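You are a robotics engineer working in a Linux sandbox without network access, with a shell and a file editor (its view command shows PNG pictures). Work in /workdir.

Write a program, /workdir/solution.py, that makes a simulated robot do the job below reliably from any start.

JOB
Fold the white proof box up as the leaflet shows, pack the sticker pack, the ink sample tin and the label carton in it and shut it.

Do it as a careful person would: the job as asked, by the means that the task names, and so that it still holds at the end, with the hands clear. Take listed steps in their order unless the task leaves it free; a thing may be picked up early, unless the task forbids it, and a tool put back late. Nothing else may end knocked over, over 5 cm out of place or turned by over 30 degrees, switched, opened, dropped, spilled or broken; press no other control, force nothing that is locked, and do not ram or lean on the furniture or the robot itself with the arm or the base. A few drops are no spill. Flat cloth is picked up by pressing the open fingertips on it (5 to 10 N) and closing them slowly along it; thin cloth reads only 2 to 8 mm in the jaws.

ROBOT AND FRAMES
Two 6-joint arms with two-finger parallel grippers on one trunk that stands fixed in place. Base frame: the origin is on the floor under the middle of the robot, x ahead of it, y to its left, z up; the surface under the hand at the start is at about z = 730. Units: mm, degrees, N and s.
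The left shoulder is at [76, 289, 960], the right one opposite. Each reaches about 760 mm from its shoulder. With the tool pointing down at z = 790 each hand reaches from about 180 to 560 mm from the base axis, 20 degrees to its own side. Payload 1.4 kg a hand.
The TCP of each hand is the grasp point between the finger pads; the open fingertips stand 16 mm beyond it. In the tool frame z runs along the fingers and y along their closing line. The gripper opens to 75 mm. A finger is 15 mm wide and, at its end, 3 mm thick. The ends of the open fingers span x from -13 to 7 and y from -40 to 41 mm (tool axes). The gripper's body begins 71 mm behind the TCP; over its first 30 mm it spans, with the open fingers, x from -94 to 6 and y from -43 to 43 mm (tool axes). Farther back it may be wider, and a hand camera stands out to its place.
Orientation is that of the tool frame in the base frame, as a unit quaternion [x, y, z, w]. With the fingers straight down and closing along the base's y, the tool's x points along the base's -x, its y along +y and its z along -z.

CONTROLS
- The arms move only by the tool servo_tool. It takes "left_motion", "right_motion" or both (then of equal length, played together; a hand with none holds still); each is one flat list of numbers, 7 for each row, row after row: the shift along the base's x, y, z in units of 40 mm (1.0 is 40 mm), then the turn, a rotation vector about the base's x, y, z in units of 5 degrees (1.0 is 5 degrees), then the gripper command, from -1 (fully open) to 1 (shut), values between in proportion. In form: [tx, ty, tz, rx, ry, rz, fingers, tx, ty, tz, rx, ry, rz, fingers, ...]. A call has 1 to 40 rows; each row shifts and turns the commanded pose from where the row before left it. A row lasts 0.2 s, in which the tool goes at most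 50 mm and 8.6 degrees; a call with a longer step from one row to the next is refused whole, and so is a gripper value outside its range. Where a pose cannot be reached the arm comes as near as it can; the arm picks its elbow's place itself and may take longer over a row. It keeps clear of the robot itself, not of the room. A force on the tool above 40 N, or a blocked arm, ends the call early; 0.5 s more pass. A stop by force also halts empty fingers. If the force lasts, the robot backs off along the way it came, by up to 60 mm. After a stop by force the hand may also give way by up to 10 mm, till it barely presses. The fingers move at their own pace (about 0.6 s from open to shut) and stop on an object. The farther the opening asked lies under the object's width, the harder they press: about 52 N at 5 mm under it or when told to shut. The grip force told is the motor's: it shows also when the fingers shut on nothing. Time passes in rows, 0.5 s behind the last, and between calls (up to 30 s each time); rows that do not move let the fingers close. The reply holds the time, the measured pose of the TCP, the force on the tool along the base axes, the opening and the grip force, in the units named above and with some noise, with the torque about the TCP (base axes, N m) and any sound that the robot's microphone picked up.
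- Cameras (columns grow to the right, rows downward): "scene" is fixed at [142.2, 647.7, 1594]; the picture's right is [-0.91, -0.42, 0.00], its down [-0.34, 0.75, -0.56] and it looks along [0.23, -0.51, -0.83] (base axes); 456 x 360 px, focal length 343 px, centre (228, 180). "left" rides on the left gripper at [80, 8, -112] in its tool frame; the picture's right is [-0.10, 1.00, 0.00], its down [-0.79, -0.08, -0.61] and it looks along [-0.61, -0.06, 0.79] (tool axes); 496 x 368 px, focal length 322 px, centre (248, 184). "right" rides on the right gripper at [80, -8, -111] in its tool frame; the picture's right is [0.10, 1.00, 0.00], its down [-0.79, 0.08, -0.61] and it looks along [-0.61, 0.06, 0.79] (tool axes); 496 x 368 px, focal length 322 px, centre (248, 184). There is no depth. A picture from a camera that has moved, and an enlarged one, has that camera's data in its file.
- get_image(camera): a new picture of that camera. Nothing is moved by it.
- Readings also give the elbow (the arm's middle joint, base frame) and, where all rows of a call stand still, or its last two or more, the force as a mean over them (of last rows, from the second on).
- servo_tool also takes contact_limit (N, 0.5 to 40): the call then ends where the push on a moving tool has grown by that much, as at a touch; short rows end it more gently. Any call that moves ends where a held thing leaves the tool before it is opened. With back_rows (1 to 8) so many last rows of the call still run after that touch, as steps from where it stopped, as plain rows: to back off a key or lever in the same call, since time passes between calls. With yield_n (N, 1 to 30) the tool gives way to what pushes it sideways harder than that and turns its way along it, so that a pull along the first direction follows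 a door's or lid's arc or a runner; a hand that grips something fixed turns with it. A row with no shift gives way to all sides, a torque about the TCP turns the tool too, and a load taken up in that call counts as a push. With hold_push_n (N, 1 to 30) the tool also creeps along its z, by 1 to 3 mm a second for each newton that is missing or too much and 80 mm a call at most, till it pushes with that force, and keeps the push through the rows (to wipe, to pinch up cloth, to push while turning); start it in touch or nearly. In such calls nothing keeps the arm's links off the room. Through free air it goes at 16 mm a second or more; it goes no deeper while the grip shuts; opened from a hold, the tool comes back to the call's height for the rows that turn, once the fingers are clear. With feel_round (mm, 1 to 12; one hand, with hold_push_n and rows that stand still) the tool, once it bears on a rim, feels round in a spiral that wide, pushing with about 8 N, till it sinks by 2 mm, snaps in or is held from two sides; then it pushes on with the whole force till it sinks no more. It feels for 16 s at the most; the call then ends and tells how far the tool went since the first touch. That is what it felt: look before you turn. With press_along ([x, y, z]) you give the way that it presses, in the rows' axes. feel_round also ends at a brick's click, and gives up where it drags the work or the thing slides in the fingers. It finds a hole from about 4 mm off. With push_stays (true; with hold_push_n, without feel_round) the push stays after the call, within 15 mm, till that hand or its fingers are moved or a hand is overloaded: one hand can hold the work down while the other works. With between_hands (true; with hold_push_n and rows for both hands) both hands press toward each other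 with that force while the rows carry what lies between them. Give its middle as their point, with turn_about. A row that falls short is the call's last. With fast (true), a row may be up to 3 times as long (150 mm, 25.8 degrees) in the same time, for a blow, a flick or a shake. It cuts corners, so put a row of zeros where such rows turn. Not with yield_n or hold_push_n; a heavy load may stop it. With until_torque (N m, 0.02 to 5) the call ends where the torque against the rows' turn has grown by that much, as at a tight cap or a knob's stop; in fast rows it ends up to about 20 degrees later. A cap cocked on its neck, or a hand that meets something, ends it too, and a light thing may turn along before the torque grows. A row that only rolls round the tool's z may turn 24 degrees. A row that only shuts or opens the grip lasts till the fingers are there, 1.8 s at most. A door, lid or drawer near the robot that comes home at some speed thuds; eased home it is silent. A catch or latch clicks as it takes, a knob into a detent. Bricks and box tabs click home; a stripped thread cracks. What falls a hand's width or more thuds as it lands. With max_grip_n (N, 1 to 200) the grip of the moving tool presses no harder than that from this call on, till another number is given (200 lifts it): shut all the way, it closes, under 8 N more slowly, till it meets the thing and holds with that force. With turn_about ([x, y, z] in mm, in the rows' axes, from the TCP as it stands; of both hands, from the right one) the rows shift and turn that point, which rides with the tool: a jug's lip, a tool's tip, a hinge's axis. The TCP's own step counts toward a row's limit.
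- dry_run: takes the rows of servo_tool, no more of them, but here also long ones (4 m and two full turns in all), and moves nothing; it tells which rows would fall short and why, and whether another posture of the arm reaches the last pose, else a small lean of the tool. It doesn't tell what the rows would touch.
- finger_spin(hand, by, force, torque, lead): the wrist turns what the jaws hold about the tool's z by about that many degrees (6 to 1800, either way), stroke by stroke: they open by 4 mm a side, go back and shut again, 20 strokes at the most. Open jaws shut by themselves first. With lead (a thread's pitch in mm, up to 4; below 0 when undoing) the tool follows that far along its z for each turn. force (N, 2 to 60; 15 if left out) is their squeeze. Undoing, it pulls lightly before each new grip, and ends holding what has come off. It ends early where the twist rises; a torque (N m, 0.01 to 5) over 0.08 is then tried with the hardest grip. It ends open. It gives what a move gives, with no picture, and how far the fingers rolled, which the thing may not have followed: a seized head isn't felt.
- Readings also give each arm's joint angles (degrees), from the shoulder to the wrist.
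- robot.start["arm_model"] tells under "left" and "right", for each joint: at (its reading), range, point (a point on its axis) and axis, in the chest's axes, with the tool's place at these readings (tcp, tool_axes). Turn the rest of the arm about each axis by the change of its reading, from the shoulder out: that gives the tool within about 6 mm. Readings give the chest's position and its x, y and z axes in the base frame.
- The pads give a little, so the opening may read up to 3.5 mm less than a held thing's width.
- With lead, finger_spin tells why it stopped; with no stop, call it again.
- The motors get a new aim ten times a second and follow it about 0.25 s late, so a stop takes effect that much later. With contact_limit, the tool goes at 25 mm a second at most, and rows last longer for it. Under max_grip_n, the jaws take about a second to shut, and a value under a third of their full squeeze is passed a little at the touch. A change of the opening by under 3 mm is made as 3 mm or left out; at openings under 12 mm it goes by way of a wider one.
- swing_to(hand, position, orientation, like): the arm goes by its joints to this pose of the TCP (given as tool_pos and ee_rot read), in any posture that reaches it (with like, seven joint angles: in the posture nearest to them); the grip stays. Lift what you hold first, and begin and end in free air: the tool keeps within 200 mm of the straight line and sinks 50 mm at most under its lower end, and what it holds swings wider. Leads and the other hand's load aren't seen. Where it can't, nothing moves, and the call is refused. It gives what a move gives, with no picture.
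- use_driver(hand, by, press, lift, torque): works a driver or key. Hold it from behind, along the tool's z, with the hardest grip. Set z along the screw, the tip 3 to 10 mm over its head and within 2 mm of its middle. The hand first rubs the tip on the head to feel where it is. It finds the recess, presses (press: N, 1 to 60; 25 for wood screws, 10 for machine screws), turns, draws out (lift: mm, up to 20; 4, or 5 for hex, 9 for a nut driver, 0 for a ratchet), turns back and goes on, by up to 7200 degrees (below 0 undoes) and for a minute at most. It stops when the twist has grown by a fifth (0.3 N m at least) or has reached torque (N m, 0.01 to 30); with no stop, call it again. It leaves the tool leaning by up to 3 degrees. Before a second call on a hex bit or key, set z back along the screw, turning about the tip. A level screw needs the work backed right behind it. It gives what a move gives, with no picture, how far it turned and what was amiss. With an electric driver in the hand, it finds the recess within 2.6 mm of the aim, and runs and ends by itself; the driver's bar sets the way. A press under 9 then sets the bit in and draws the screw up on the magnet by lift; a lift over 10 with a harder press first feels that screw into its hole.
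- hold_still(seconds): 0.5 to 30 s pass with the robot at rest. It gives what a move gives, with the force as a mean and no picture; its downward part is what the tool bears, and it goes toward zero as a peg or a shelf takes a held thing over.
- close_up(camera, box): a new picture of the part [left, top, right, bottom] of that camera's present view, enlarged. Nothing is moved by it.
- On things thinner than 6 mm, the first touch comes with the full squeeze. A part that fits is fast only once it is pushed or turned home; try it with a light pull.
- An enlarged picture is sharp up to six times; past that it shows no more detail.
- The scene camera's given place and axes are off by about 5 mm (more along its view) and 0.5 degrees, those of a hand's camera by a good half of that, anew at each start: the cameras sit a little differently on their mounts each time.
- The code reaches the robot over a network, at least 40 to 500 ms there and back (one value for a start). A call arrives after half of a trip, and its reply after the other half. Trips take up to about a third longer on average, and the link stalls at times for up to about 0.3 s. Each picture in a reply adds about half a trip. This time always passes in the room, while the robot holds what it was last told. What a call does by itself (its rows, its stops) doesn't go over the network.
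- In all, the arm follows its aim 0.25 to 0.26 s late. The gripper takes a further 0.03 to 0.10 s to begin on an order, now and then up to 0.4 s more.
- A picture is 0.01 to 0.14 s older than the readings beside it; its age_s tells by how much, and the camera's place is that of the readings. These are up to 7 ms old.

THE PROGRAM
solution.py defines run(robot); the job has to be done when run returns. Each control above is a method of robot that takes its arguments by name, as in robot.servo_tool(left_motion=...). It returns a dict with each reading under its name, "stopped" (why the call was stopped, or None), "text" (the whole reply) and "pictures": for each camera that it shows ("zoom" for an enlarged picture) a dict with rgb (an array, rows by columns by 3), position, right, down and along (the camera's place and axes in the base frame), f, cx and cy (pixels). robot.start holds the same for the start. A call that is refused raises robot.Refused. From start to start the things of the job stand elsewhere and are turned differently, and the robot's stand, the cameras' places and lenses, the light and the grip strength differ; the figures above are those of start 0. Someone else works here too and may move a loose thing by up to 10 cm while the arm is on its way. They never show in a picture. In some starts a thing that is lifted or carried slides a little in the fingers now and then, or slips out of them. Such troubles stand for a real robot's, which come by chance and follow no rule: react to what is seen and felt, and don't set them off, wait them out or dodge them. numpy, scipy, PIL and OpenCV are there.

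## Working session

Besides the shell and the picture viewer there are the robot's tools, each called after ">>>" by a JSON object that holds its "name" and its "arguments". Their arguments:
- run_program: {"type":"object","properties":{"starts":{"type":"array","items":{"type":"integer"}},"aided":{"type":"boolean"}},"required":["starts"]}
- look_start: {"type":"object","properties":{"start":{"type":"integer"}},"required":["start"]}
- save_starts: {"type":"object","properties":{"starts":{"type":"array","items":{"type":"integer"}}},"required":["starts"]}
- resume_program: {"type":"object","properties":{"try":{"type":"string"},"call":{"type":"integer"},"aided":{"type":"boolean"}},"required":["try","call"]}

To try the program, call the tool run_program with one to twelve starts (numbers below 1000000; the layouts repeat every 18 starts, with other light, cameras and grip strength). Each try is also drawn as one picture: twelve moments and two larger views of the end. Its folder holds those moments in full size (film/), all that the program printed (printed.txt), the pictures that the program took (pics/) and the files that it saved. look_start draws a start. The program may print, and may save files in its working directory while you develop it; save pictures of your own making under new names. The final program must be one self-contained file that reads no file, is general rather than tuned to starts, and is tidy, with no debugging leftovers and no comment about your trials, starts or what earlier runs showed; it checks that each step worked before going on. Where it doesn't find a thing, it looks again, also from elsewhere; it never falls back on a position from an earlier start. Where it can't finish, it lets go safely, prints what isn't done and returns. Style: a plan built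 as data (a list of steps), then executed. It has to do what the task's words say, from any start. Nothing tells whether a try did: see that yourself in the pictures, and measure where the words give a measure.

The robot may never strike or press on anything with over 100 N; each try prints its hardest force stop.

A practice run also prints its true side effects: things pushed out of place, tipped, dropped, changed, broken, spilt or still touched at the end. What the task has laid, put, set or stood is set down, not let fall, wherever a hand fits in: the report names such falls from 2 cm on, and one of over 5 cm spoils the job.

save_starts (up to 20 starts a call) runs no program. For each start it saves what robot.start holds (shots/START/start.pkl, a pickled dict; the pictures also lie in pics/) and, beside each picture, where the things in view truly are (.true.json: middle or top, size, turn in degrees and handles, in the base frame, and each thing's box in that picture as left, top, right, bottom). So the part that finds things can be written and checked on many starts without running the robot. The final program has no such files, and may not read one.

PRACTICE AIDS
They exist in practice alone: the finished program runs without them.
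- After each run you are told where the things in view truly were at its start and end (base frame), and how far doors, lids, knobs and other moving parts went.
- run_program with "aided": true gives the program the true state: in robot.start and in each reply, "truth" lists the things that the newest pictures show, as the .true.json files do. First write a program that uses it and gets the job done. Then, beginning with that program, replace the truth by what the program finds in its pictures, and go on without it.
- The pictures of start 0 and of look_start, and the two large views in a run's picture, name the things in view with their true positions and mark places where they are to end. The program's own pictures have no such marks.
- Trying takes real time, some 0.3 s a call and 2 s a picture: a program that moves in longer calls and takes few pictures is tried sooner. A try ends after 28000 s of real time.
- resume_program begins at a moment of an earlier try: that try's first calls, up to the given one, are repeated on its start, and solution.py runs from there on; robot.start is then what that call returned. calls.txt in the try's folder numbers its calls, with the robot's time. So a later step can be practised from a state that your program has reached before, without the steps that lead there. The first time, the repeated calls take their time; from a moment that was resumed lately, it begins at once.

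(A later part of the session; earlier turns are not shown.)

```bash
cd /workdir && ls && wc -l src/* && ls dev runs | head -150
```

```text
build.py
dev
pics
runs
shots
solution.py
src
start0
   13 src/0_head.py
   80 src/1_geometry.py
  170 src/2_arms.py
   95 src/3_box.py
  266 src/4a_vision.py
  105 src/4b_survey.py
  254 src/5_hands.py
  139 src/6_eyes.py
  241 src/7_folding.py
  162 src/8_lid.py
   83 src/8b_packing.py
  248 src/9_job.py
 1856 total
dev:
8_lid_090.txt
8_lid_with_stand.txt
__pycache__
an.py
base.py
built
cal.pkl
cal2.pkl
calfit.py
calrun.py
core.py
devjob.py
ed.py
f.sh
harness.py
kin.py
l.sh
lib.py
maps.py
mock.py
off.py
offline.py
old
ops.py
pics.py
rat.py
rig.py
show.py
states
t.sh
tail.sh
v.sh
vis.py
x_all.py
x_flex.py
x_front.py
x_lid.py
x_rat.py
x_shut.py
x_sides.py
x_survey.py

runs:
002_start10
003_start9
004_start4
005_start10
006_start11
006_start13
007_start13
008_start13
009_start13
010_start13
011_start13
012_start13
013_start9
014_start9
015_start9
016_start13
017_start13
018_start9
019_start9
020_start9
021_start13
022_start13
023_start13
024_start13
025_start9
026_start13
027_start13
028_start13
029_start13
030_start13
031_start13
032_start13
033_start13
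034_start13
035_start13
036_start13
037_start13
038_start13
039_start13
040_start13
041_start13
042_start13
043_start13
044_start13
045_start13
046_start13
047_start13
048_start13
049_start13
050_start13
051_start13
052_start13
053_start13
054_start13
055_start13
056_start13
057_start13
058_start13
059_start13
060_start13
061_start13
062_start13
063_start13
064_start13
065_start13
066_start13
067_start13
068_start13
069_start13
070_start13
071_start13
072_start13
073_start13
074_start0
074_start1
074_start2
074_start3
074_start4
074_start5
074_start6
074_start7
074_start8
075_start10
075_start11
075_start12
075_start13
075_start14
075_start15
075_start16
075_start17
075_start6
075_start9
076_start11
076_start13
076_start15
076_start16
076_start17
076_start9
077_start11
077_start13
077_start15
077_start16
077_start17
077_start9
078_start13
079_start13
```

```bash
cd /workdir && cat src/0_head.py src/1_geometry.py src/2_arms.py
```

```text
"""Folds the white proof box as its leaflet shows, packs the three things in it and shuts it."""
import re
from collections import namedtuple
from contextlib import suppress
from functools import lru_cache, partial, wraps
from itertools import chain, product

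import cv2
import numpy as np
from scipy.ndimage import uniform_filter1d
from scipy.optimize import least_squares
from scipy.spatial import cKDTree
from scipy.spatial.transform import Rotation as Rot
# ---------------------------------------------------------------- geometry

X, Y, Z = np.eye(3)
TABLE = 730.0


class Trouble(Exception):
    """A step cannot be done as planned."""


class OutOfReach(Trouble):
    """No posture of the arm serves."""


def vec(*a):
    return np.array(a, float)


def unit(v):
    return v / np.linalg.norm(v)


def turn(axis, deg):
    t = np.radians(deg)
    x, y, z = axis
    k = np.array([[0, -z, y], [z, 0, -x], [-y, x, 0]])
    return np.eye(3) + np.sin(t) * k + (1 - np.cos(t)) * k @ k


def rotvec(R):
    return np.degrees(Rot.from_matrix(R).as_rotvec())


def from_rotvec(v):
    n = np.linalg.norm(v)
    return turn(v / n, n) if n > 1e-9 else np.eye(3)


def cis(deg):
    return np.exp(1j * np.radians(deg))


def cos(deg):
    return np.cos(np.radians(deg))


def sin(deg):
    return np.sin(np.radians(deg))


def wrap(deg):
    return (deg + 180) % 360 - 180


class Frame:
    """A place and axes; maps local points to the frame's parent."""

    def __init__(self, p=(0, 0, 0), R=np.eye(3)):
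        self.p, self.R = np.array(p, float), R

    def __call__(self, pts):
        return np.asarray(pts, float) @ self.R.T + self.p

    def __mul__(self, other):
        return Frame(self(other.p), self.R @ other.R)

    def inv(self):
        return Frame(-self.R.T @ self.p, self.R.T)

    def shifted(self, by):
        return Frame(self.p + by, self.R)


def planar(x, y, yaw, z=TABLE):
    return Frame((x, y, z), turn(Z, yaw))


def about(point, axis, deg):
    R = turn(axis, deg)
    return Frame(point - R @ point, R)
# ---------------------------------------------------------------- arms

JOINTS = [0, 1, 3, 4, 5, 6]
STIFFNESS = vec(80, 80, 80, 10, 10, 10)          # N m per radian
FRICTION = vec(.15, .6, .4, .5, .2, .1)          # degrees by which a moving joint trails
SAG = vec(-.15, -.27, -.89, -1.1, .14, 0) / 50   # unread bending per degree of posture
SAG_ZERO = vec(40, 20, 95, 55, 90, 0)
MOST_LEAD = 115                                  # mm by which the aim may lie beyond the tool without a stop
STRETCHED = vec(0, 0, 90, 0, 90, 0)


class Chain:
    """Forward and inverse kinematics of one arm as its motors read it."""

    def __init__(self, start, hand):
        m = start['arm_model'][hand]
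        chest = vec(0, 0, 960)
        self.at = np.array(m['at'])[JOINTS]
        self.range = np.array(m['range'])[JOINTS]
        self.points = np.array(m['point'])[JOINTS] + chest
        self.axes = np.array([unit(np.array(a)) for a in np.array(m['axis'])[JOINTS]])
        self.tool = Frame(m['tcp'] + chest, Rot.from_matrix(np.array(m['tool_axes']).T).as_matrix())
        self.tool, self.points, self.axes = self.links(STRETCHED)
        self.at, self.axes = STRETCHED, np.round(self.axes)
        self.wrist = self.tool.inv()(vec(self.points[4, 0], *self.points[5, 1:]))

    def links(self, q):
        """The tool's frame, and each joint's point and axis."""
        F, points, axes = Frame(), [], []
        for p, a, d in zip(self.points, self.axes, q - self.at):
            points.append(F(p))
            axes.append(F.R @ a)
            F = F * about(p, a, d)
        return F * self.tool, np.array(points), np.array(axes)

    def solve(self, T):
        """Joint angles for a tool frame, and how many degrees they keep from their limits."""
        P, A = self.points, self.axes
        w = T(self.wrist) - P[0]
        az = np.arctan2(w[1], w[0])
        M = turn(Z, -np.degrees(az)) @ T.R @ self.tool.R.T
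        pitch, side, roll = np.arctan2(-M[2, 0], M[0, 0]), np.arcsin(np.clip(M[1, 0], -1, 1)), np.arctan2(-M[1, 2], M[1, 1])
        plane = (P[:, 0] - P[0, 0]) + 1j * (P[:, 2] - P[0, 2])
        upper, fore = plane[2] - plane[1], plane[3] - plane[2]
        d = np.hypot(w[0], w[1]) + 1j * w[2] - (P[4, 0] - P[3, 0]) * np.exp(-1j * pitch) - plane[1]
        c = (abs(d) ** 2 + abs(upper) ** 2 - abs(fore) ** 2) / (2 * abs(d) * abs(upper))
        elbow = abs(upper) * np.exp(1j * (np.angle(d) + np.arccos(np.clip(c, -1, 1))))
        q2, q23 = -np.angle(elbow / upper), -np.angle((d - elbow) / fore)
        q = STRETCHED + wrap(np.degrees([az * A[0, 2], q2, q23 - q2, pitch - q23, side * A[4, 2], roll * A[5, 0]]))
        stretch = (abs(upper) + abs(fore) - abs(d) - 4) / 2
        return q, min((q - self.range[:, 0]).min(), (self.range[:, 1] - q).min(), stretch)


class Way:
    """One leg of a motion: where the tool goes, its opening, and the forces it is to put on things there."""

    def __init__(self, tool=None, width=None, push=(), twist=(0, 0, 0), rows=None, speed=25, by_joints=False):
        self.twist = 1000 * np.array(twist, float)
        self.tool, self.width, self.push, self.rows, self.speed, self.by_joints = tool, width, push, rows, speed, by_joints


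class Arm:
    """One arm: its true pose from the readings, and rows that make up for its soft, sticky joints."""

    def __init__(self, start, hand):
        self.hand, self.chain = hand, Chain(start, hand)
        self.error = np.zeros(15)       # joint offsets, shift of the foot, shift and turn of the camera; learnt from pictures
        self.read(start)
        p = start['pictures'][hand]
        axes = Rot.from_matrix(np.array([p['right'], p['down'], p['along']]).T).as_matrix()
        self.mount = self.told.inv() * Frame(p['position'], axes)
        self.width = self.opening
        self.resync()

    def read(self, reply):
        h = self.hand
        self.q = np.array(reply[h + '_joint angles'])[JOINTS]
        self.told = Frame(reply[h + '_tool_pos'], Rot.from_quat(reply[h + '_ee_rot']).as_matrix())
        self.opening, self.force = reply[h + '_gripper_width'], np.array(reply[h + '_contact_force'])
        self.torque, self.squeeze = np.array(reply[h + '_wrist_torque']), reply[h + '_gripper_force']

    def resync(self, lost=False):
        """After a stop the robot's aim is about where the tool stands."""
        self.command, self.goal, self.wrench = self.told, self.q.copy(), np.zeros(6)
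        self.slide, self.extra, self.lost, self.push = np.zeros(6), np.zeros(6), lost, ()

    def lose(self, aim, rows):
        """After a row that fell short the robot's aim lies somewhere near that row's end."""
        self.resync(True)
        for row in np.array(rows):
            aim = Frame(aim.p + 40 * row[:3], from_rotvec(5 * row[3:6]) @ aim.R)
        self.command = aim

    def true(self, q=None, error=None):
        q, e = self.q if q is None else q, self.error if error is None else error
        T = self.chain.links(q + e[:6] + SAG * (q - SAG_ZERO))[0]
        return Frame(T.p + e[6:9], T.R)

    def camera(self, q, error=None):
        e = self.error if error is None else error
        return self.true(q, e) * Frame(self.mount.p + e[9:12], self.mount.R @ from_rotvec(e[12:]))

    def miss(self, T):
        return np.linalg.norm(self.true()(tip()) - T(tip()))

    def solve(self, T):
        q, _ = self.chain.solve(Frame(T.p - self.error[6:9], T.R))
        q = (q - self.error[:6] + SAG * SAG_ZERO) / (1 + SAG)
        return q, min(_, (q - self.chain.range[:, 0]).min(), (self.chain.range[:, 1] - q).min())

    def rows(self, ways):
        out, before = [], dict(vars(self))
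        for way in ways:
            q0, T0, w0 = self.goal, self.true(self.goal), self.wrench
            T1 = T0 if way.tool is None else way.tool
            q1, w1 = self.solve(T1)[0], np.r_[0, 0, 0, way.twist]
            for at, force in way.push:
                w1 += np.r_[force, np.cross(T1.R @ at, force)]
            swing = rotvec(T1.R @ T0.R.T)
            n = way.rows or int(np.ceil(max(1, np.linalg.norm(T1.p - T0.p) / way.speed, np.linalg.norm(swing) / min(7.5, way.speed / 4),
                                            np.linalg.norm((w1 - w0)[:3]) / 4)))
            self.width, self.push = self.width if way.width is None else way.width, way.push
            for f in np.arange(1, n + 1) / n:
                q, margin = (q0 + f * (q1 - q0), 9) if way.by_joints else self.solve(
                    Frame(T0.p + f * (T1.p - T0.p), from_rotvec(f * swing) @ T0.R))
                if margin < -2:
                    vars(self).update(before)
                    raise OutOfReach(f'the {self.hand} hand does not reach')
                out += self.step(q, w0 + f * (w1 - w0))
        return out

    def load(self, q, wrench):
        """How far each joint's aim has to lie ahead for a force and torque, and how far the tool's aim then does."""
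        T, P, A = self.chain.links(q)
        load = (np.cross(A, T.p - P) @ wrench[:3] + A @ wrench[3:]) / 1000 / STIFFNESS
        lead = np.linalg.norm(load @ np.cross(A, T.p - P))
        return np.degrees(load) * min(1, MOST_LEAD / (1e-9 + lead)), lead

    def within_limits(self, q):
        return np.clip(q, *(self.chain.range + (.5, -.5)).T)

    def pressing(self, q, force):
        """The joints' aim for a downward force."""
        return self.within_limits(q + self.load(q, vec(0, 0, -force, 0, 0, 0))[0])

    def step(self, q, wrench):
        load = self.load(q, wrench)[0]
        pressing = (np.abs(load) > 1) & (np.abs(q - self.goal) < .6)
        self.slide = np.where(pressing, np.sign(load), np.clip(self.slide + (q - self.goal) / .15, -1, 1))
        self.goal, self.wrench = q, wrench
        T = self.chain.links(self.within_limits(q + self.extra + FRICTION * self.slide + load))[0]
        shift, swing = T.p - self.command.p, rotvec(T.R @ self.command.R.T)
        n = int(np.ceil(max(1, np.linalg.norm(shift) / 49, np.linalg.norm(swing) / 8.4)))
        self.command = T
        return [[*shift / 40 / n, *swing / 5 / n, float(np.clip(1 - self.width / 37.5, -1, 1))]] * n

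    def insist(self, gain=.8):
        """Under a load that is not known well: aim farther by what the joints still miss."""
        most = np.degrees(vec(5, 9, 7, 3, 3, 2) / STIFFNESS)
        self.extra = np.clip(self.extra + gain * (self.goal - self.q), -most, most)


def tip(side=0, width=0):
    """The end of a finger (side 1 or -1), or the point between both, in the tool frame."""
    return vec(-3, side * width / 2, 16)


def placed(R, at, point=tip()):
    """The tool frame with axes R that has its given point at a place."""
    return Frame(at - R @ point, R)
```

```bash
cd /workdir && cat src/3_box.py src/5_hands.py
```

```text
# ---------------------------------------------------------------- the box

MID = 1.5
HINGES = {  # panel: parent, point of the crease in the flat blank, way out from it, length
    'left side': (None, (-91.5, 0), (-1, 0), 48.6),
    'right side': (None, (91.5, 0), (1, 0), 48.6),
    'left front ear': ('left side', (-116, -83.2), (0, -1), 58.5),
    'right front ear': ('right side', (116, -83.2), (0, -1), 58.5),
    'left back ear': ('left side', (-116, 83.2), (0, 1), 56.8),
    'right back ear': ('right side', (116, 83.2), (0, 1), 56.8),
    'front wall': (None, (0, -86.6), (0, -1), 50.1),
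    'wall top': ('front wall', (0, -136.7), (0, -1), 6.7),
    'inner wall': ('wall top', (0, -143.4), (0, -1), 46),
    'back wall': (None, (0, 86.5), (0, 1), 49.9),
    'lid': ('back wall', (0, 136.4), (0, 1), 163.1),
    'lid flap': ('lid', (0, 299.5), (0, 1), 40.7),
    'left lid wing': ('lid', (-86.8, 232), (-1, 0), 41.2),
    'right lid wing': ('lid', (86.8, 232), (1, 0), 41.2),
}
HALVES = {  # the right half of each panel's outline in the flat blank, or the whole of a right panel
    None: [(91.5, -86.6), (91.5, 86.5)],
    'side': [(91.5, -83.3), (140.1, -83.3), (140.1, 83.3), (91.5, 83.3)],
    'front ear': [(93.4, -83.2), (93.4, -141.7), (127.8, -141.7), (138.6, -121), (138.6, -83.2)],
    'back ear': [(138.6, 83.2), (138.6, 120), (128.3, 140), (93.4, 140), (93.4, 83.2)],
    'front wall': [(91.4, -136.7), (91.4, -86.6)],
    'wall top': [(87.6, -143.4), (88, -136.7)],
    'inner wall': [(32.3, -189.4), (34, -192.6), (65, -192.6), (66.7, -189.4), (85, -189.4), (87.6, -143.4)],
    'back wall': [(91, 86.5), (91, 136.4)],
    'lid': [(86.8, 136.4), (86.8, 299.5)],
    'lid flap': [(82, 299.5), (69.3, 340.2)],
    'lid wing': [(86.8, 142), (95, 144.7), (103, 150.4), (113, 162), (121, 173.5), (128, 188), (128, 275.7), (86.8, 291.3)],
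}


def outline(name):
    """A panel's corners, counter-clockwise."""
    if name in HALVES:
        half = np.array(HALVES[name])
        return np.r_[half, half[::-1] * (-1, 1)]
    side, kind = name.split(' ', 1)
    return np.array(HALVES[kind]) if side == 'right' else np.array(HALVES[kind])[::-1] * (-1, 1)


def along_edges(corners, step):
    return np.concatenate([np.linspace(a, b, 1 + int(np.linalg.norm(b - a) / step), endpoint=False)
                           for a, b in zip(corners, np.roll(corners, -1, 0))])


def lineage(name):
    """The creases that carry a panel."""
    return [] if name is None else [name, *lineage(HINGES[name][0])]


PANELS = [None, *HINGES]
CARRIES = np.array([[hinge in lineage(name) for hinge in HINGES] for name in PANELS])
RIMS = {name: np.insert(along_edges(outline(name), 12), 2, MID, axis=1) for name in HINGES}
RIMS['lid'] = np.r_[RIMS['lid'], list(product(range(-60, 61, 30), range(165, 280, 28), [MID]))]


class Box:
    """Where the blank lies and how far each crease is folded."""

    def __init__(self, pose, angle=None):
        self.pose, self.angle = vec(*pose), angle or dict.fromkeys(HINGES, 0.0)
        self.panels = {None: planar(*pose)}

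    def frame(self):
        return self.panels[None]

    def panel(self, name):
        """Maps the flat blank's points of a panel to where they are."""
        if name not in self.panels:
            parent, at, out, _ = HINGES[name]
            self.panels[name] = self.panel(parent) * about(vec(*at, MID), (out[1], -out[0], 0), self.angle[name])
        return self.panels[name]

    def crease(self, name):
        """On the parent's underside: x out over the crease, y along it, z to the inner face."""
        parent, at, out, _ = HINGES[name]
        out = vec(*out, 0)
        return self.panel(parent) * Frame((*at, 0), np.array([out, (-out[1], out[0], 0), Z]).T)

    def moved(self, pose):
        return Box(pose, self.angle)

    def bent(self, angles):
        return Box(self.pose, {**self.angle, **angles})

    def rims(self, but=()):
        return np.concatenate([self.panel(name)(RIMS[name]) for name in HINGES if name not in but])

    def raised(self, but=()):
        """Points on the panels that stand up."""
        points = self.rims(but)
        return points[points[:, 2] > TABLE + 8]
# ---------------------------------------------------------------- moving the hands

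OPEN = 75
STOPPED = 'the commanded pose is now the measured one'
CRUISE = 72      # the fingertips' height over the table on their way
DOWN = np.diag([-1., 1, -1])
SHOULDER = np.eye(6)[1]
PARK = {'left': [(290, 480, 900), (230, 520, 900), (150, 530, 900)], 'right': [(300, -330, 930)]}
HULL = np.array([(-44, 0, -90, 62), (-44, 0, -135, 52), (-44, 0, -175, 48), (80, 0, -112, 34), (30, 0, -110, 30), (-20, 0, -40, 34)], float)
BLOCKS = np.array([[(-94, -43, -101), (6, 43, -71)], [(-80, -38, -200), (-8, 38, -101)],
                   [(0, -12, -125), (70, 12, -100)], [(62, -24, -140), (106, 24, -98)]], float)
WITH_FINGERS = np.r_[BLOCKS, [[(-13, -43, -71), (7, 43, 16)]]]
CORNERS = np.array([c for low, high in BLOCKS for c in product(*zip(low, high))])


def fingers(tilt=0, lean=0, flip=1):
    """Tool axes in a crease's frame: fingers down, closing across the crease, leaned along it, then tilted inward."""
    return turn(Y, -tilt) @ turn(X, lean) @ np.array([flip * Y, flip * X, -Z]).T


def spheres(arm, q):
    """Balls that cover the hand and its arm, down to the shoulder."""
    T, P, _ = arm.chain.links(q)
    links = [(*(P[i] + f * (P[i + 1] - P[i])), 42) for i in (2, 1) for f in np.linspace(1, .2, 5)]
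    return np.r_[np.c_[T(HULL[:, :3]), HULL[:, 3]], links, [(*P[1], 46)]]


def silhouette(arm, other):
    """Balls within which a hand's camera may see the robot."""
    digits = [(*T((x, side * (hand.opening / 2 + y), z)), r) for hand in (arm, other) for T in [hand.true()] for side in (1, -1)
              for x, y, z, r in ((-3, 0, 8, 17), (-10, 5, -16, 26), (-20, 10, -44, 36), (-35, 18, -72, 52))]
    return np.r_[digits, spheres(other, other.q) + (0, 0, 0, 12), [(90, y, 860, 95) for y in range(-420, 421, 70)]]


def gap(A, B):
    return (np.linalg.norm(A[:, None, :3] - B[:, :3], axis=2) - A[:, None, 3] - B[:, 3]).min()


def trunk_gap(balls):
    outside = np.maximum(np.abs(balls[:, :3] - (46, 0, 857)) - (116, 432, 18), 0)
    return (np.linalg.norm(outside, axis=1) - balls[:, 3]).min() - 20


def room(T, points, blocks=BLOCKS):
    """How far the hand's body and camera keep from the table and from these points."""
    local = T.inv()(points)[:, None]
    outside = np.linalg.norm(np.maximum(np.maximum(blocks[:, 0] - local, local - blocks[:, 1]), 0), axis=2)
    return min(outside.min(initial=99), T(CORNERS)[:, 2].min() - TABLE)


def lowest(T):
    return T(np.r_[CORNERS, [tip(1, OPEN), tip(-1, OPEN)]])[:, 2].min() - TABLE


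def risen(arm, T, by, way=Z):
    """A tool frame, moved up by so much or as far as the arm reaches."""
    return next((U for rise in np.arange(by, 0, -12) for U in [T.shifted(rise * way)] if arm.solve(U)[1] > 1), T)


def aims(arm, poses, press):
    """The joints' aims while the hand presses down at the lowest of these tool frames."""
    heights = [T(tip())[2] for T in poses]
    return [arm.pressing(arm.solve(T)[0], press) for T, z in zip(poses, heights) if press and z < min(heights) + 35]


def flat(rows):
    return [float(x) for row in rows for x in row]


# What a hand has to reach: the options, each option's tool frames and cost, the panels that it may touch, and how hard it presses down.
Reach = namedtuple('Reach', 'arm options poses cost but press', defaults=[(), 0])


def action(steps):
    """An action first yields what its hand has to reach, and goes on with the option that is chosen."""
    @wraps(steps)
    def do(self, *args):
        running = steps(self, *args)
        with suppress(StopIteration):
            self.chosen = self.choose(next(running))
            running.send(self.chosen)
    do.reach = lambda self, *args: next(steps(self, *args))
    return do


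class Hands:
    """Both arms: playing motions, and choosing poses that they reach."""

    def __init__(self, robot):
        self.robot = robot
        self.left, self.right = self.arms = [Arm(robot.start, hand) for hand in ('left', 'right')]
        self.box, self.things, self.sounds = Box((420, 100, 0)), np.zeros((0, 3)), ''
        self.chosen, self.failed = None, []     # the option that was last chosen, and those that have led nowhere
        self.shunned = []                       # places of the box where a step has failed
        self.edge, self.wall = 0, 630       # where the table begins (x), and how far to the left it is known to be free (y)

    def other(self, arm):
        return self.left if arm is self.right else self.right

    def read(self, reply):
        self.sounds += ''.join(re.findall('heard:.*', reply['text']))
        for arm in self.arms:
            arm.read(reply)
        return reply['text']

    def play(self, *parts, **options):
        """Runs (arm, ways) pairs together; tells whether they ran to their end."""
        aims = {arm: arm.command for arm, _ in parts}
        rows = {arm: arm.rows(ways) for arm, ways in parts}
        n = max(map(len, rows.values()))
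        rows = {arm: r + [[0] * 6 + r[-1][6:]] * (n - len(r)) for arm, r in rows.items()}
        for i in range(0, n, 40):
            text = self.read(self.robot.servo_tool(**{arm.hand + '_motion': flat(r[i:i + 40]) for arm, r in rows.items()}, **options))
            short = re.search(r'out of reach.*?row (\d+)', text)
            if STOPPED in text:
                holding = [(arm, Way(arm.true(arm.goal), push=arm.push)) for arm in self.arms if arm.push and arm not in rows]
                for arm in self.arms:
                    self.anchor(arm)
                for arm, way in holding:
                    self.move(arm, way)
                return False
            if short:
                for arm in rows:
                    arm.lose(aims[arm], rows[arm][:i + int(short[1])])
                return False
        return True

    def move(self, arm, *ways, **options):
        return self.play((arm, ways), **options)

    def wait(self, seconds):
        self.read(self.robot.hold_still(seconds=seconds))

    def settle(self, arm, T, tolerance, tries=3, gain=.8):
        """Aims farther as long as the fingertips fall short of a tool frame."""
        for _ in range(tries):
            if arm.miss(T) < tolerance:
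                break
            arm.insist(gain)
            self.move(arm, Way(T, push=arm.push, speed=10))

    def track(self, arm, T, width=None, tolerance=2.5, push=(), **options):
        """Goes to a tool frame against a load that is not known."""
        self.move(arm, Way(T, width, push, speed=10), **options)
        self.settle(arm, T, tolerance)

    def over(self, arm, T):
        """Tool frames from above the hand to above T, between which the joints take it clear of all things and of the other arm."""
        points, beside = np.r_[self.box.raised(), self.things], spheres(self.other(arm), self.other(arm).q)

        def clearance(q):
            F = arm.true(q)
            return min(lowest(F) - CRUISE + 20, room(F, points, WITH_FINGERS), gap(spheres(arm, q), beside))
        for height, lift in sorted(product(range(CRUISE, 200, 40), range(0, 33, 8)), key=lambda way: way[0] + 6 * way[1]):
            q0, q1 = (arm.solve(risen(arm, F, height - lowest(F)))[0] for F in (arm.true(), T))
            stops = [q0, q0 - lift * SHOULDER, q1 - lift * SHOULDER, q1] if lift else [q0, q1]
            ends = [(q, clearance(q)) for q in (q0, q1)]
            path = [q for a, b in zip(stops, stops[1:]) for q in np.linspace(a, b, 2 + int(np.abs(b - a).max() / 4))]
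            if all(clearance(q) > min(12, *(free + np.linalg.norm(q - end) - 2 for end, free in ends)) for q in path):
                return [arm.true(q) for q in stops]
        raise OutOfReach(f'the {arm.hand} hand finds no free way')

    def anchor(self, arm):
        """Sets the robot's aim anew where a stop has left it in doubt."""
        T = arm.told
        arm.resync(True)
        with suppress(self.robot.Refused):
            text = self.read(self.robot.swing_to(hand=arm.hand, position=flat([T.p]), orientation=flat([Rot.from_matrix(T.R).as_quat()]),
                                                 like=flat([np.insert(arm.q, 2, 0)])))
            arm.lost = STOPPED in text

    def travel(self, arm, T, width=None, tolerance=.8):
        """Up, over the box and down to a tool frame."""
        for _ in range(3):
            first, *stops = self.over(arm, T)
            arm.extra[:] = 0
            if arm.lost:
                self.move(arm, Way(first, speed=30))
                self.anchor(arm)
            if self.move(arm, Way(first, speed=30), *(Way(F, width, speed=36, by_joints=True) for F in stops), Way(T)):
                arm.lost |= arm.miss(T) > 9
                return self.settle(arm, T, tolerance)
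        raise Trouble(f'the {arm.hand} hand is held up on its way')

    def park(self, arm):
        points = np.r_[self.box.raised(), self.things]
        T = max((Frame(place, DOWN) for place in PARK[arm.hand]), key=lambda T: min(40, room(T, points, WITH_FINGERS)))
        if arm.miss(T) > 40:
            self.travel(arm, T, tolerance=40)

    def let_go(self, arm, width=None):
        """Eases off, opens the fingers, and draws back along them."""
        arm.extra[:] = 0
        T = arm.true()
        self.move(arm, Way(T, rows=2), Way(T, width, rows=1 if width is None else 4), max_grip_n=45)
        up = max((risen(arm, T, 72, way) for way in (-1.25 * T.R[:, 2], .9 * Z)), key=lambda U: np.linalg.norm(U.p - T.p))
        if not self.move(arm, Way(up)):
            self.move(arm, Way(up))
        self.settle(arm, up, 8)

    def ease(self, arm, poses, points, press=0, alone=False):
        """How comfortably an arm takes these tool frames: degrees from joint limits, or millimetres from things."""
        worst, postures = 12, []
        for T in poses:
            q, margin = arm.solve(T)
            x, _, z = T(tip())
            worst = min(worst, margin, x - self.edge + 12 if z < TABLE + 7 else 99)
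            if worst < 0:
                return worst - 20
            postures.append(q)
        worst = min(worst, *(room(T, points) - 3 for T in poses))
        beside = spheres(self.other(arm), self.other(arm).q)
        for q in postures + aims(arm, poses, press):
            if worst > 0:
                balls = spheres(arm, q)
                free = min(trunk_gap(balls[:-2]), gap(balls[:len(HULL)], balls[-5:]), self.wall - (balls[:, 1] + balls[:, 3]).max())
                worst = min(worst, free / 2, 99 if alone else gap(balls, beside) / 2)
        return worst

    def passes(self, arm, poses, press=0):
        """Asks the robot whether it would go over to these tool frames and through them."""
        try:
            stops = [arm.solve(T)[0] for T in self.over(arm, poses[0])]
            path = [q for a, b in zip(stops, stops[1:]) for q in np.linspace(a, b, 2 + int(np.abs(b - a).max() / 25))[1:]]
            rows, last = [], arm.command
            for q in stops[:1] + path + [arm.solve(T)[0] for T in poses] + aims(arm, poses, press):
                T = arm.chain.links(q)[0]
                rows.append([*(T.p - last.p) / 40, *rotvec(T.R @ last.R.T) / 5, 0])
                last = T
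            return 'would fall short' not in self.robot.dry_run(**{arm.hand + '_motion': flat(rows)})['text']
        except (OutOfReach, self.robot.Refused):
            return False

    def rated(self, reach, alone):
        """Each option with its ease."""
        points = np.r_[self.box.raised(reach.but), self.things]
        return ((option, self.ease(reach.arm, reach.poses(*option), points, reach.press, alone)) for option in reach.options)

    def ranked(self, reach, alone=False):
        """The options whose tool frames can be taken, the best first."""
        costs = {option: reach.cost(*option) - ease + 6 * self.failed.count(option) for option, ease in self.rated(reach, alone) if ease > .5}
        return sorted(costs, key=costs.get)

    def choose(self, reach):
        for option in self.ranked(reach)[:12]:
            if self.passes(reach.arm, reach.poses(*option), reach.press):
                return option
        raise OutOfReach(f'the {reach.arm.hand} hand does not reach')

    def swept(self, act, arm, *args):
        """Balls that cover the arm throughout an action."""
        reach = act.reach(self, arm, *args)
        frames = [T for option in self.ranked(reach, alone=True)[:1] for T in reach.poses(*option)]
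        return np.concatenate([spheres(arm, arm.q), *(spheres(arm, arm.solve(T)[0]) for T in frames)])
```

```bash
cd /workdir && cat src/7_folding.py
```

```text
# ---------------------------------------------------------------- folding

SPRING = .59    # the share of its deepest fold that a crease keeps
ALONG = {'side': (-40, -20, 0, 20, 40), 'wall': (-15, 0, 15), 'wing': (-20, 0, 20), 'flap': (-20, 0, 20)}
SIDES = ['left side', 'right side']
EARS = ['left back ear', 'right back ear', 'left front ear', 'right front ear']
TRAY = dict.fromkeys(['left side', 'right side', 'left front ear', 'right front ear', 'front wall', 'wall top', 'inner wall'], 90)
PINCHED = 10.5  # the opening at which the front wall, an ear and the inner wall lie close


def corner_drop(lean):
    """How far a leaning finger's corner stands out under the middle of its end."""
    return 5 * abs(sin(lean))


class Folder(Eyes):
    """Moving the blank, and folding its panels."""

    @action
    def slide(self, arm, pose):
        """Presses on the box's floor with the open fingertips and slides it to a place, without turning it."""
        pose = np.r_[pose[:2], self.box.pose[2]]

        def grips(yaw, lean):
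            return [F * placed(turn(Z, yaw) @ fingers(0, lean), (3 + corner_drop(lean)) * Z) for F in (self.box.frame(), planar(*pose))]
        T0, T1 = grips(*(yield Reach(arm, product(range(0, 360, 30), range(-30, 31, 15)), grips, lambda yaw, lean: .2 * abs(lean), press=14)))
        down = [(tip(), -14 * Z)]
        drag = [(tip(), -14 * Z + 6 * (T1.p - T0.p) / (10 + np.linalg.norm(T1.p - T0.p)))]
        self.travel(arm, T0.shifted(20 * Z), OPEN, tolerance=3)
        self.move(arm, Way(T0, speed=10), Way(T0, push=down), Way(T0, push=drag), Way(T1, push=drag, speed=12), Way(T1, push=drag, rows=3))
        T = arm.true()
        self.move(arm, Way(T, push=down, rows=2), Way(T, rows=1), Way(T.shifted(45 * Z)))
        self.box = self.box.moved(pose)

    def handles(self):
        return [name for name in SIDES if self.box.angle[name] > 55]

    @action
    def carry(self, arm, pose):
        """Takes a standing side by its faces, and slides and turns the box to a place."""
        def grip(box, side, along, flip, lean, r=32):
            angle = box.angle[SIDES[side]]
            return box.crease(SIDES[side]) * placed(fingers(angle - 90, lean, flip), vec(r * cos(angle), along, MID + r * sin(angle)))

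        def poses(*how):
            return [grip(box, *how, r) for box in (self.box, self.box.moved(pose)) for r in (70, 32)]
        options = product(map(SIDES.index, self.handles()), (0, -25, 25), (1, -1), (0, -20, 20))
        above, T0, after, T1 = poses(*(yield Reach(arm, options, poses, lambda side, along, flip, lean: .1 * (abs(along) + abs(lean)))))
        self.travel(arm, above, 26, tolerance=2)
        self.move(arm, Way(T0, speed=15), Way(None, 0, rows=5), max_grip_n=30)
        self.move(arm, Way(T1.shifted(Z), speed=12), Way(None, rows=2), Way(None, 24, rows=4), Way(after))
        self.box = self.box.moved(pose)

    @action
    def hold(self, arm, spots, work):
        """Presses the blank down at one of these spots with the shut fingertips, well clear of the other hand's work."""
        def pose(u, v, yaw, lean, z=2):
            return self.box.frame() * placed(turn(Z, yaw) @ fingers(0, lean), vec(u, v, z + corner_drop(lean)))
        options = [(*spot, yaw, lean) for spot in spots for yaw in range(0, 360, 30) for lean in range(-40, 41, 20)]
        swept = self.swept(*work)
        how = yield Reach(arm, options, lambda *how: [pose(*how), pose(*how, 70)],
                          lambda *how: .05 * abs(how[3]) - .4 * min(70, gap(spheres(arm, arm.solve(pose(*how))[0]), swept)), press=16)
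        self.travel(arm, pose(*how, 15), 0, tolerance=3)
        self.move(arm, Way(pose(*how, 3), speed=10), Way(pose(*how), push=[(tip(), -16 * Z)]))

    @action
    def ratchet(self, arm, name, top):
        """One finger holds the blank down inside a crease, the other bites the panel's edge, and the hand tips over."""
        C, length, now = self.box.crease(name), HINGES[name][3], max(0, self.box.angle[name])
        first, last = (length * cis(a) + 7 for a in (now, top))
        span, tilts = first.real, {min(np.angle(last / first, True), t) for t in (52, 46, 40)}
        press, grip = 26 - 4 * (now > 12), (13, 11, 15)[len(self.failed) % 3]

        def pose(along, flip, w, tilt, z=2):
            return C * placed(fingers(tilt, 0, flip), vec(-7, along, z), tip(-flip, w))

        def poses(along, flip, most):
            return [*(pose(along, flip, span, t) for t in (most, 0, most / 2)), pose(along, flip, span + 8, 0, 60)]

        def cost(along, flip, most):
            return .02 * abs(along) + .05 * arm.load(arm.solve(pose(along, flip, length, 25))[0], vec(0, 0, -20, 0, 0, 0))[1] - .8 * most
        along, flip, most = yield Reach(arm, product(ALONG[name[-4:]], (1, -1), tilts), poses, cost, [name], 25)
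        at = partial(pose, along, flip)

        def way(w, tilt, ask, down, lift=0, pull=0, **timing):
            return Way(at(w, tilt), ask, [(tip(-flip, w), -down * Z), (tip(flip, w), lift * Z - pull * C.R[:, 0])], **timing)
        self.travel(arm, at(span + 9, -3, 14 + length * sin(now)), span + 9, tolerance=1.2)
        self.move(arm, Way(at(span + 9, -3, 4), speed=12), way(span + 9, -3, span + 9, press - 7, -6))
        self.move(arm, way(span, -3, span - 22, press - 7, -6, 2, rows=9), max_grip_n=grip)
        for tilts in ((0, 3, 6), (10, 14), (18, 22), np.linspace(22, max(22, most), 6)[1:]):
            ways = [way(span - .15 * max(0, t - 22), t, span - 22, press - .15 * max(0, t - 22), min(t - 2, 3), 2, rows=3) for t in tilts]
            if not self.move(arm, *ways, max_grip_n=grip) or (now < 12 and arm.opening < span - 19):
                break
        else:
            self.wait(6)
        w = min(arm.opening + 25, OPEN)
        self.move(arm, way(w, tilts[-1], w, 16, rows=3), way(w, 6, w, 6, speed=14), Way(at(w, 6, 4)), Way(at(w, 6, 16 + length)), max_grip_n=45)

    @action
    def roll(self, arm, name, top):
        """Takes a standing panel by its faces and bends it over."""
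        C, now = self.box.crease(name), self.box.angle[name]
        start, end = max(now, 75), min(88, SPRING * top + 8)

        def pose(along, flip, angle, r=10):
            return C * placed(fingers(angle - 90, 0, flip), vec(r * cos(angle), along, MID + r * sin(angle)))

        def poses(along, flip, most):
            return [*(pose(along, flip, a) for a in np.linspace(most, start, 3)), pose(along, flip, start, 60)]
        along, flip, top = yield Reach(arm, product(ALONG[name[-4:]], (1, -1), {min(top, t) for t in range(128, 153, 3)}), poses,
                                       lambda along, flip, most: .02 * abs(along) - most, [name], 10)
        at, w = partial(pose, along, flip), 26 + 2 * HINGES[name][3] * sin(start - now)
        self.travel(arm, at(start, 55), w, tolerance=1.5)
        self.move(arm, Way(at(start, 10 + w / 2 * cos(start)), speed=15), Way(at(start), 0, rows=6), max_grip_n=45)
        self.move(arm, *[Way(at(start + f * (top - start)), push=[(tip(), -(3 + 7 * f) * Z)], twist=-.6 * f * C.R[:, 1], rows=1) for f in np.linspace(0, 1, 30)])
        self.wait(12)
        self.move(arm, *[Way(at(a), rows=1) for a in np.linspace(top, end, 16)], Way(None, 30, rows=3), Way(at(end, 60)))

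    @action
    def lay(self, arm, name, top):
        """One finger holds the blank down well inside a crease while the other closes on the standing panel and lays it over."""
        C, length, now = self.box.crease(name), HINGES[name][3], self.box.angle[name]
        foot, path = -min(OPEN - 8 - length * cos(now), length + 4), []
        for angle in np.linspace(now, top, 9):
            spot = (.68 * length - 2j) * cis(angle) - foot
            tilt = np.angle(spot, True)
            path.append((angle, max(abs(spot), length * cos(angle - tilt) - foot * cos(tilt)), tilt))

        def pose(along, flip, w, tilt, z=2):
            return C * placed(fingers(tilt, 0, flip), vec(foot, along, z), tip(-flip, w))

        def cost(along, flip):
            return .02 * abs(along) + .05 * arm.load(arm.solve(pose(along, flip, length, 25))[0], vec(0, 0, -20, 0, 0, 0))[1]
        along, flip = yield Reach(arm, product(ALONG[name[-4:]], (1, -1)), lambda *how: [pose(*how, OPEN, 1, 60), *(pose(*how, *p[1:]) for p in path[::-3])],
                                  cost, [name], 24)
        at = partial(pose, along, flip)

        def way(w, tilt, down=0, **timing):
            return Way(at(w, tilt), w, [(tip(-flip, w), -20 * Z), (tip(flip, w), -down * Z)], **timing)
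        self.travel(arm, at(OPEN, 1, 14 + length * sin(now)), OPEN, tolerance=1.5)
        self.move(arm, Way(at(OPEN, 1, 4), speed=12), way(OPEN, 1))
        self.move(arm, way(OPEN, .6 * path[0][2]), *[way(w, tilt, max(0, -6 * cos(a)), rows=3) for a, w, tilt in path], max_grip_n=45)
        self.wait(10)
        self.move(arm, way(min(arm.opening + 25, OPEN), path[-1][2], rows=3), way(OPEN, 4, speed=14), Way(at(OPEN, 4, 4)), Way(at(OPEN, 4, 16 + length)))

    @action
    def roll_ear(self, arm, name, top):
        """Takes an upright ear by its faces and turns it round its crease."""
        side, at, out, _ = HINGES[name]
        outward, start = np.sign(at[0]), self.box.angle[name]

        def pose(flip, lean, wall, angle, up=0):
            R = np.array([np.cross(flip * Z, -outward * X), flip * Z, -outward * X]).T @ turn(Y, lean)
            return self.box.bent({side: wall, name: angle}).panel(name) * placed(R, vec(outward * (116 + up), at[1] + 36 * out[1], MID))

        def poses(*how):
            return [pose(*how, start, 50), *(pose(*how, a) for a in np.linspace(start, top, 4)), pose(*how, 80, 50)]
        how = yield Reach(arm, product((1, -1), (0, -10, 10, -20, 20), (84, 88)), poses, lambda flip, lean, wall: .2 * abs(lean) + .3 * (wall - 84))
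        self.travel(arm, pose(*how, start, 36), 30, tolerance=2)
        self.move(arm, Way(pose(*how, start), speed=15))
        self.move(arm, Way(None, 0, rows=4), max_grip_n=24)
        self.move(arm, *[Way(pose(*how, a), rows=1) for a in np.linspace(start, top, 21)[1:]])
        self.wait(15)
        self.move(arm, *[Way(pose(*how, a), rows=1) for a in np.linspace(top, 78, 10)[1:]], Way(None, 24, rows=3), Way(pose(*how, 78, 50)))

    def at_front(self, lean, flip, spot, w, tilt):
        """The tool frame whose inner fingertip is at a spot: (out from the front wall's crease) + 1j * (up)."""
        lean *= np.clip((70 - spot.real) / 70, 0, 1)
        return self.box.crease('front wall') * placed(fingers(tilt, lean, flip), vec(spot.real, -40, spot.imag + corner_drop(lean)), tip(-flip, w))

    def follow_front(self, arm, how, path):
        """Leads the inner fingertip through spots, each with the opening, the hand's tilt and the finger's push."""
        for spot, w, tilt, push in path:
            T = self.at_front(*how, spot, w, tilt)
            force = [(tip(-how[1], w), self.box.crease('front wall').R @ vec(push.real, 0, push.imag))]
            self.move(arm, Way(T, w, force, speed=8), Way(T, w, force, rows=1), max_grip_n=45)
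            self.settle(arm, T, 6, gain=.5)
        arm.extra[:] = 0

    @action
    def lift_front(self, arm):
        """Gets the shut fingertips under the front wall, and pushes it up against the ears."""
        edge = max(58, self.box.crease('front wall').inv()(self.box.panel('inner wall')((0, -192.6, 0)))[0])
        path = [(edge + 14 + 4j, 0, -42, 0), (edge - 9 + 4j, 0, -42, 0), (56 + 9j, 0, -42, -3 + 2j)]
        path += [(MID * 1j + 44 * cis(wall), 0, wall / 4 - 50, 6j * cis(wall)) for wall in (30, 50, 72, 94)]
        how = yield Reach(arm, product((0, 15, 30), (1, -1)), lambda *how: [self.at_front(*how, *p[:3]) for p in path[::2]], lambda lean, flip: .1 * lean)
        self.travel(arm, self.at_front(*how, *path[0][:3]), 0, tolerance=1.5)
        self.follow_front(arm, how, path[1:])
        self.wait(6)
        self.move(arm, *(Way(self.at_front(*how, spot, 0, -38), speed=12) for spot in (30 + 36j, 70 + 36j, 100 + 60j)))

    @action
    def roll_front(self, arm):
        """Folds the inner wall over the ears with one finger, while the other keeps the front wall up, and pinches both walls together."""
        now, bent = self.box.angle['front wall'], max(36, self.box.angle['wall top'] + self.box.angle['inner wall'] + 5)
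        path = []
        for wall, bend in [*((wall, bent) for wall in np.linspace(now, 90, 4)), *((90, bend) for bend in np.arange(164, bent + 6, -16)[::-1])]:
            spot = MID * 1j + 50.1 * cis(wall) + 6.7 * cis(wall + bend / 4) + (min(38, 24 + bend / 6) - 1j) * cis(wall + bend)
            span = MID * 1j + (min(30, spot.imag) - 6j) * cis(wall) - spot
            path.append((spot, min(56, abs(span)), max(-36, np.angle(span, True)), (2 + min(3, bend / 25)) * cis(wall + bend + 90)))
        above, pinch = (path[0][0] + 32 * cis(now + bent - 90), *path[0][1:3]), (-9 + 16j, 10, 0)
        how = yield Reach(arm, product((20, 30), (1, -1)), lambda *how: [self.at_front(*how, *p[:3]) for p in (above, *path[::3], pinch)],
                          lambda lean, flip: .1 * lean)
        self.travel(arm, self.at_front(*how, *above), above[1], tolerance=1.5)
        self.follow_front(arm, how, path)
        for force in (20, 45, 45, 45):
            self.move(arm, Way(self.at_front(*how, *pinch), 0, rows=8), max_grip_n=force)
            if arm.opening < PINCHED:
                break
        self.move(arm, Way(arm.true(), 0, rows=3), max_grip_n=20)

    @action
    def press_top(self, arm, other):
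        """Presses on the front wall's top while the other hand eases its pinch, so that the inner wall's tabs go down into their slots."""
        def pose(along, yaw, lean, tilt, z, out=-5):
            return self.box.crease('front wall') * placed(turn(Y, -tilt) @ turn(X, lean) @ turn(Z, yaw) @ fingers(), vec(out, along, z))
        how = yield Reach(arm, product((68, 78), (60, 90, 120, 240, 270, 300), (-30, -20, -10, 0), (0, 10, 20, 30)),
                          lambda *how: [pose(*how, 80), pose(*how, 52)],
                          lambda along, yaw, lean, tilt: .1 * (along + abs(yaw % 180 - 90) + abs(tilt - 10)), press=30)
        pinch, out = other.true(), -5
        for _ in range(5):
            self.travel(arm, pose(*how, 75, out), 0, tolerance=2)
            self.track(arm, pose(*how, 62, out), tolerance=1)
            arm.extra[:] = 0
            for force, w in ((4, 0), (10, 0), (16, 12), (24, 12), (30, 0), (30, 15), (34, 0), (34, 12)):
                self.move(arm, Way(pose(*how, 54, out), push=[(tip(), -force * Z)], speed=4))
                aside, _, height = self.box.crease('front wall').inv()(arm.true()(tip()))
                if height < 46 - force / 3 or self.clicked():
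                    break
                if w != other.width:
                    self.move(other, Way(pinch, w, rows=8), max_grip_n=20)
            if self.clicked():
                self.wait(3)
            self.let_go(arm)
            if self.clicked():
                return
            self.move(other, Way(pinch, 0, rows=8), max_grip_n=20)
            out += 4 * np.sign(out - aside)

    def clicked(self):
        return self.sounds.count('click') >= 2
```

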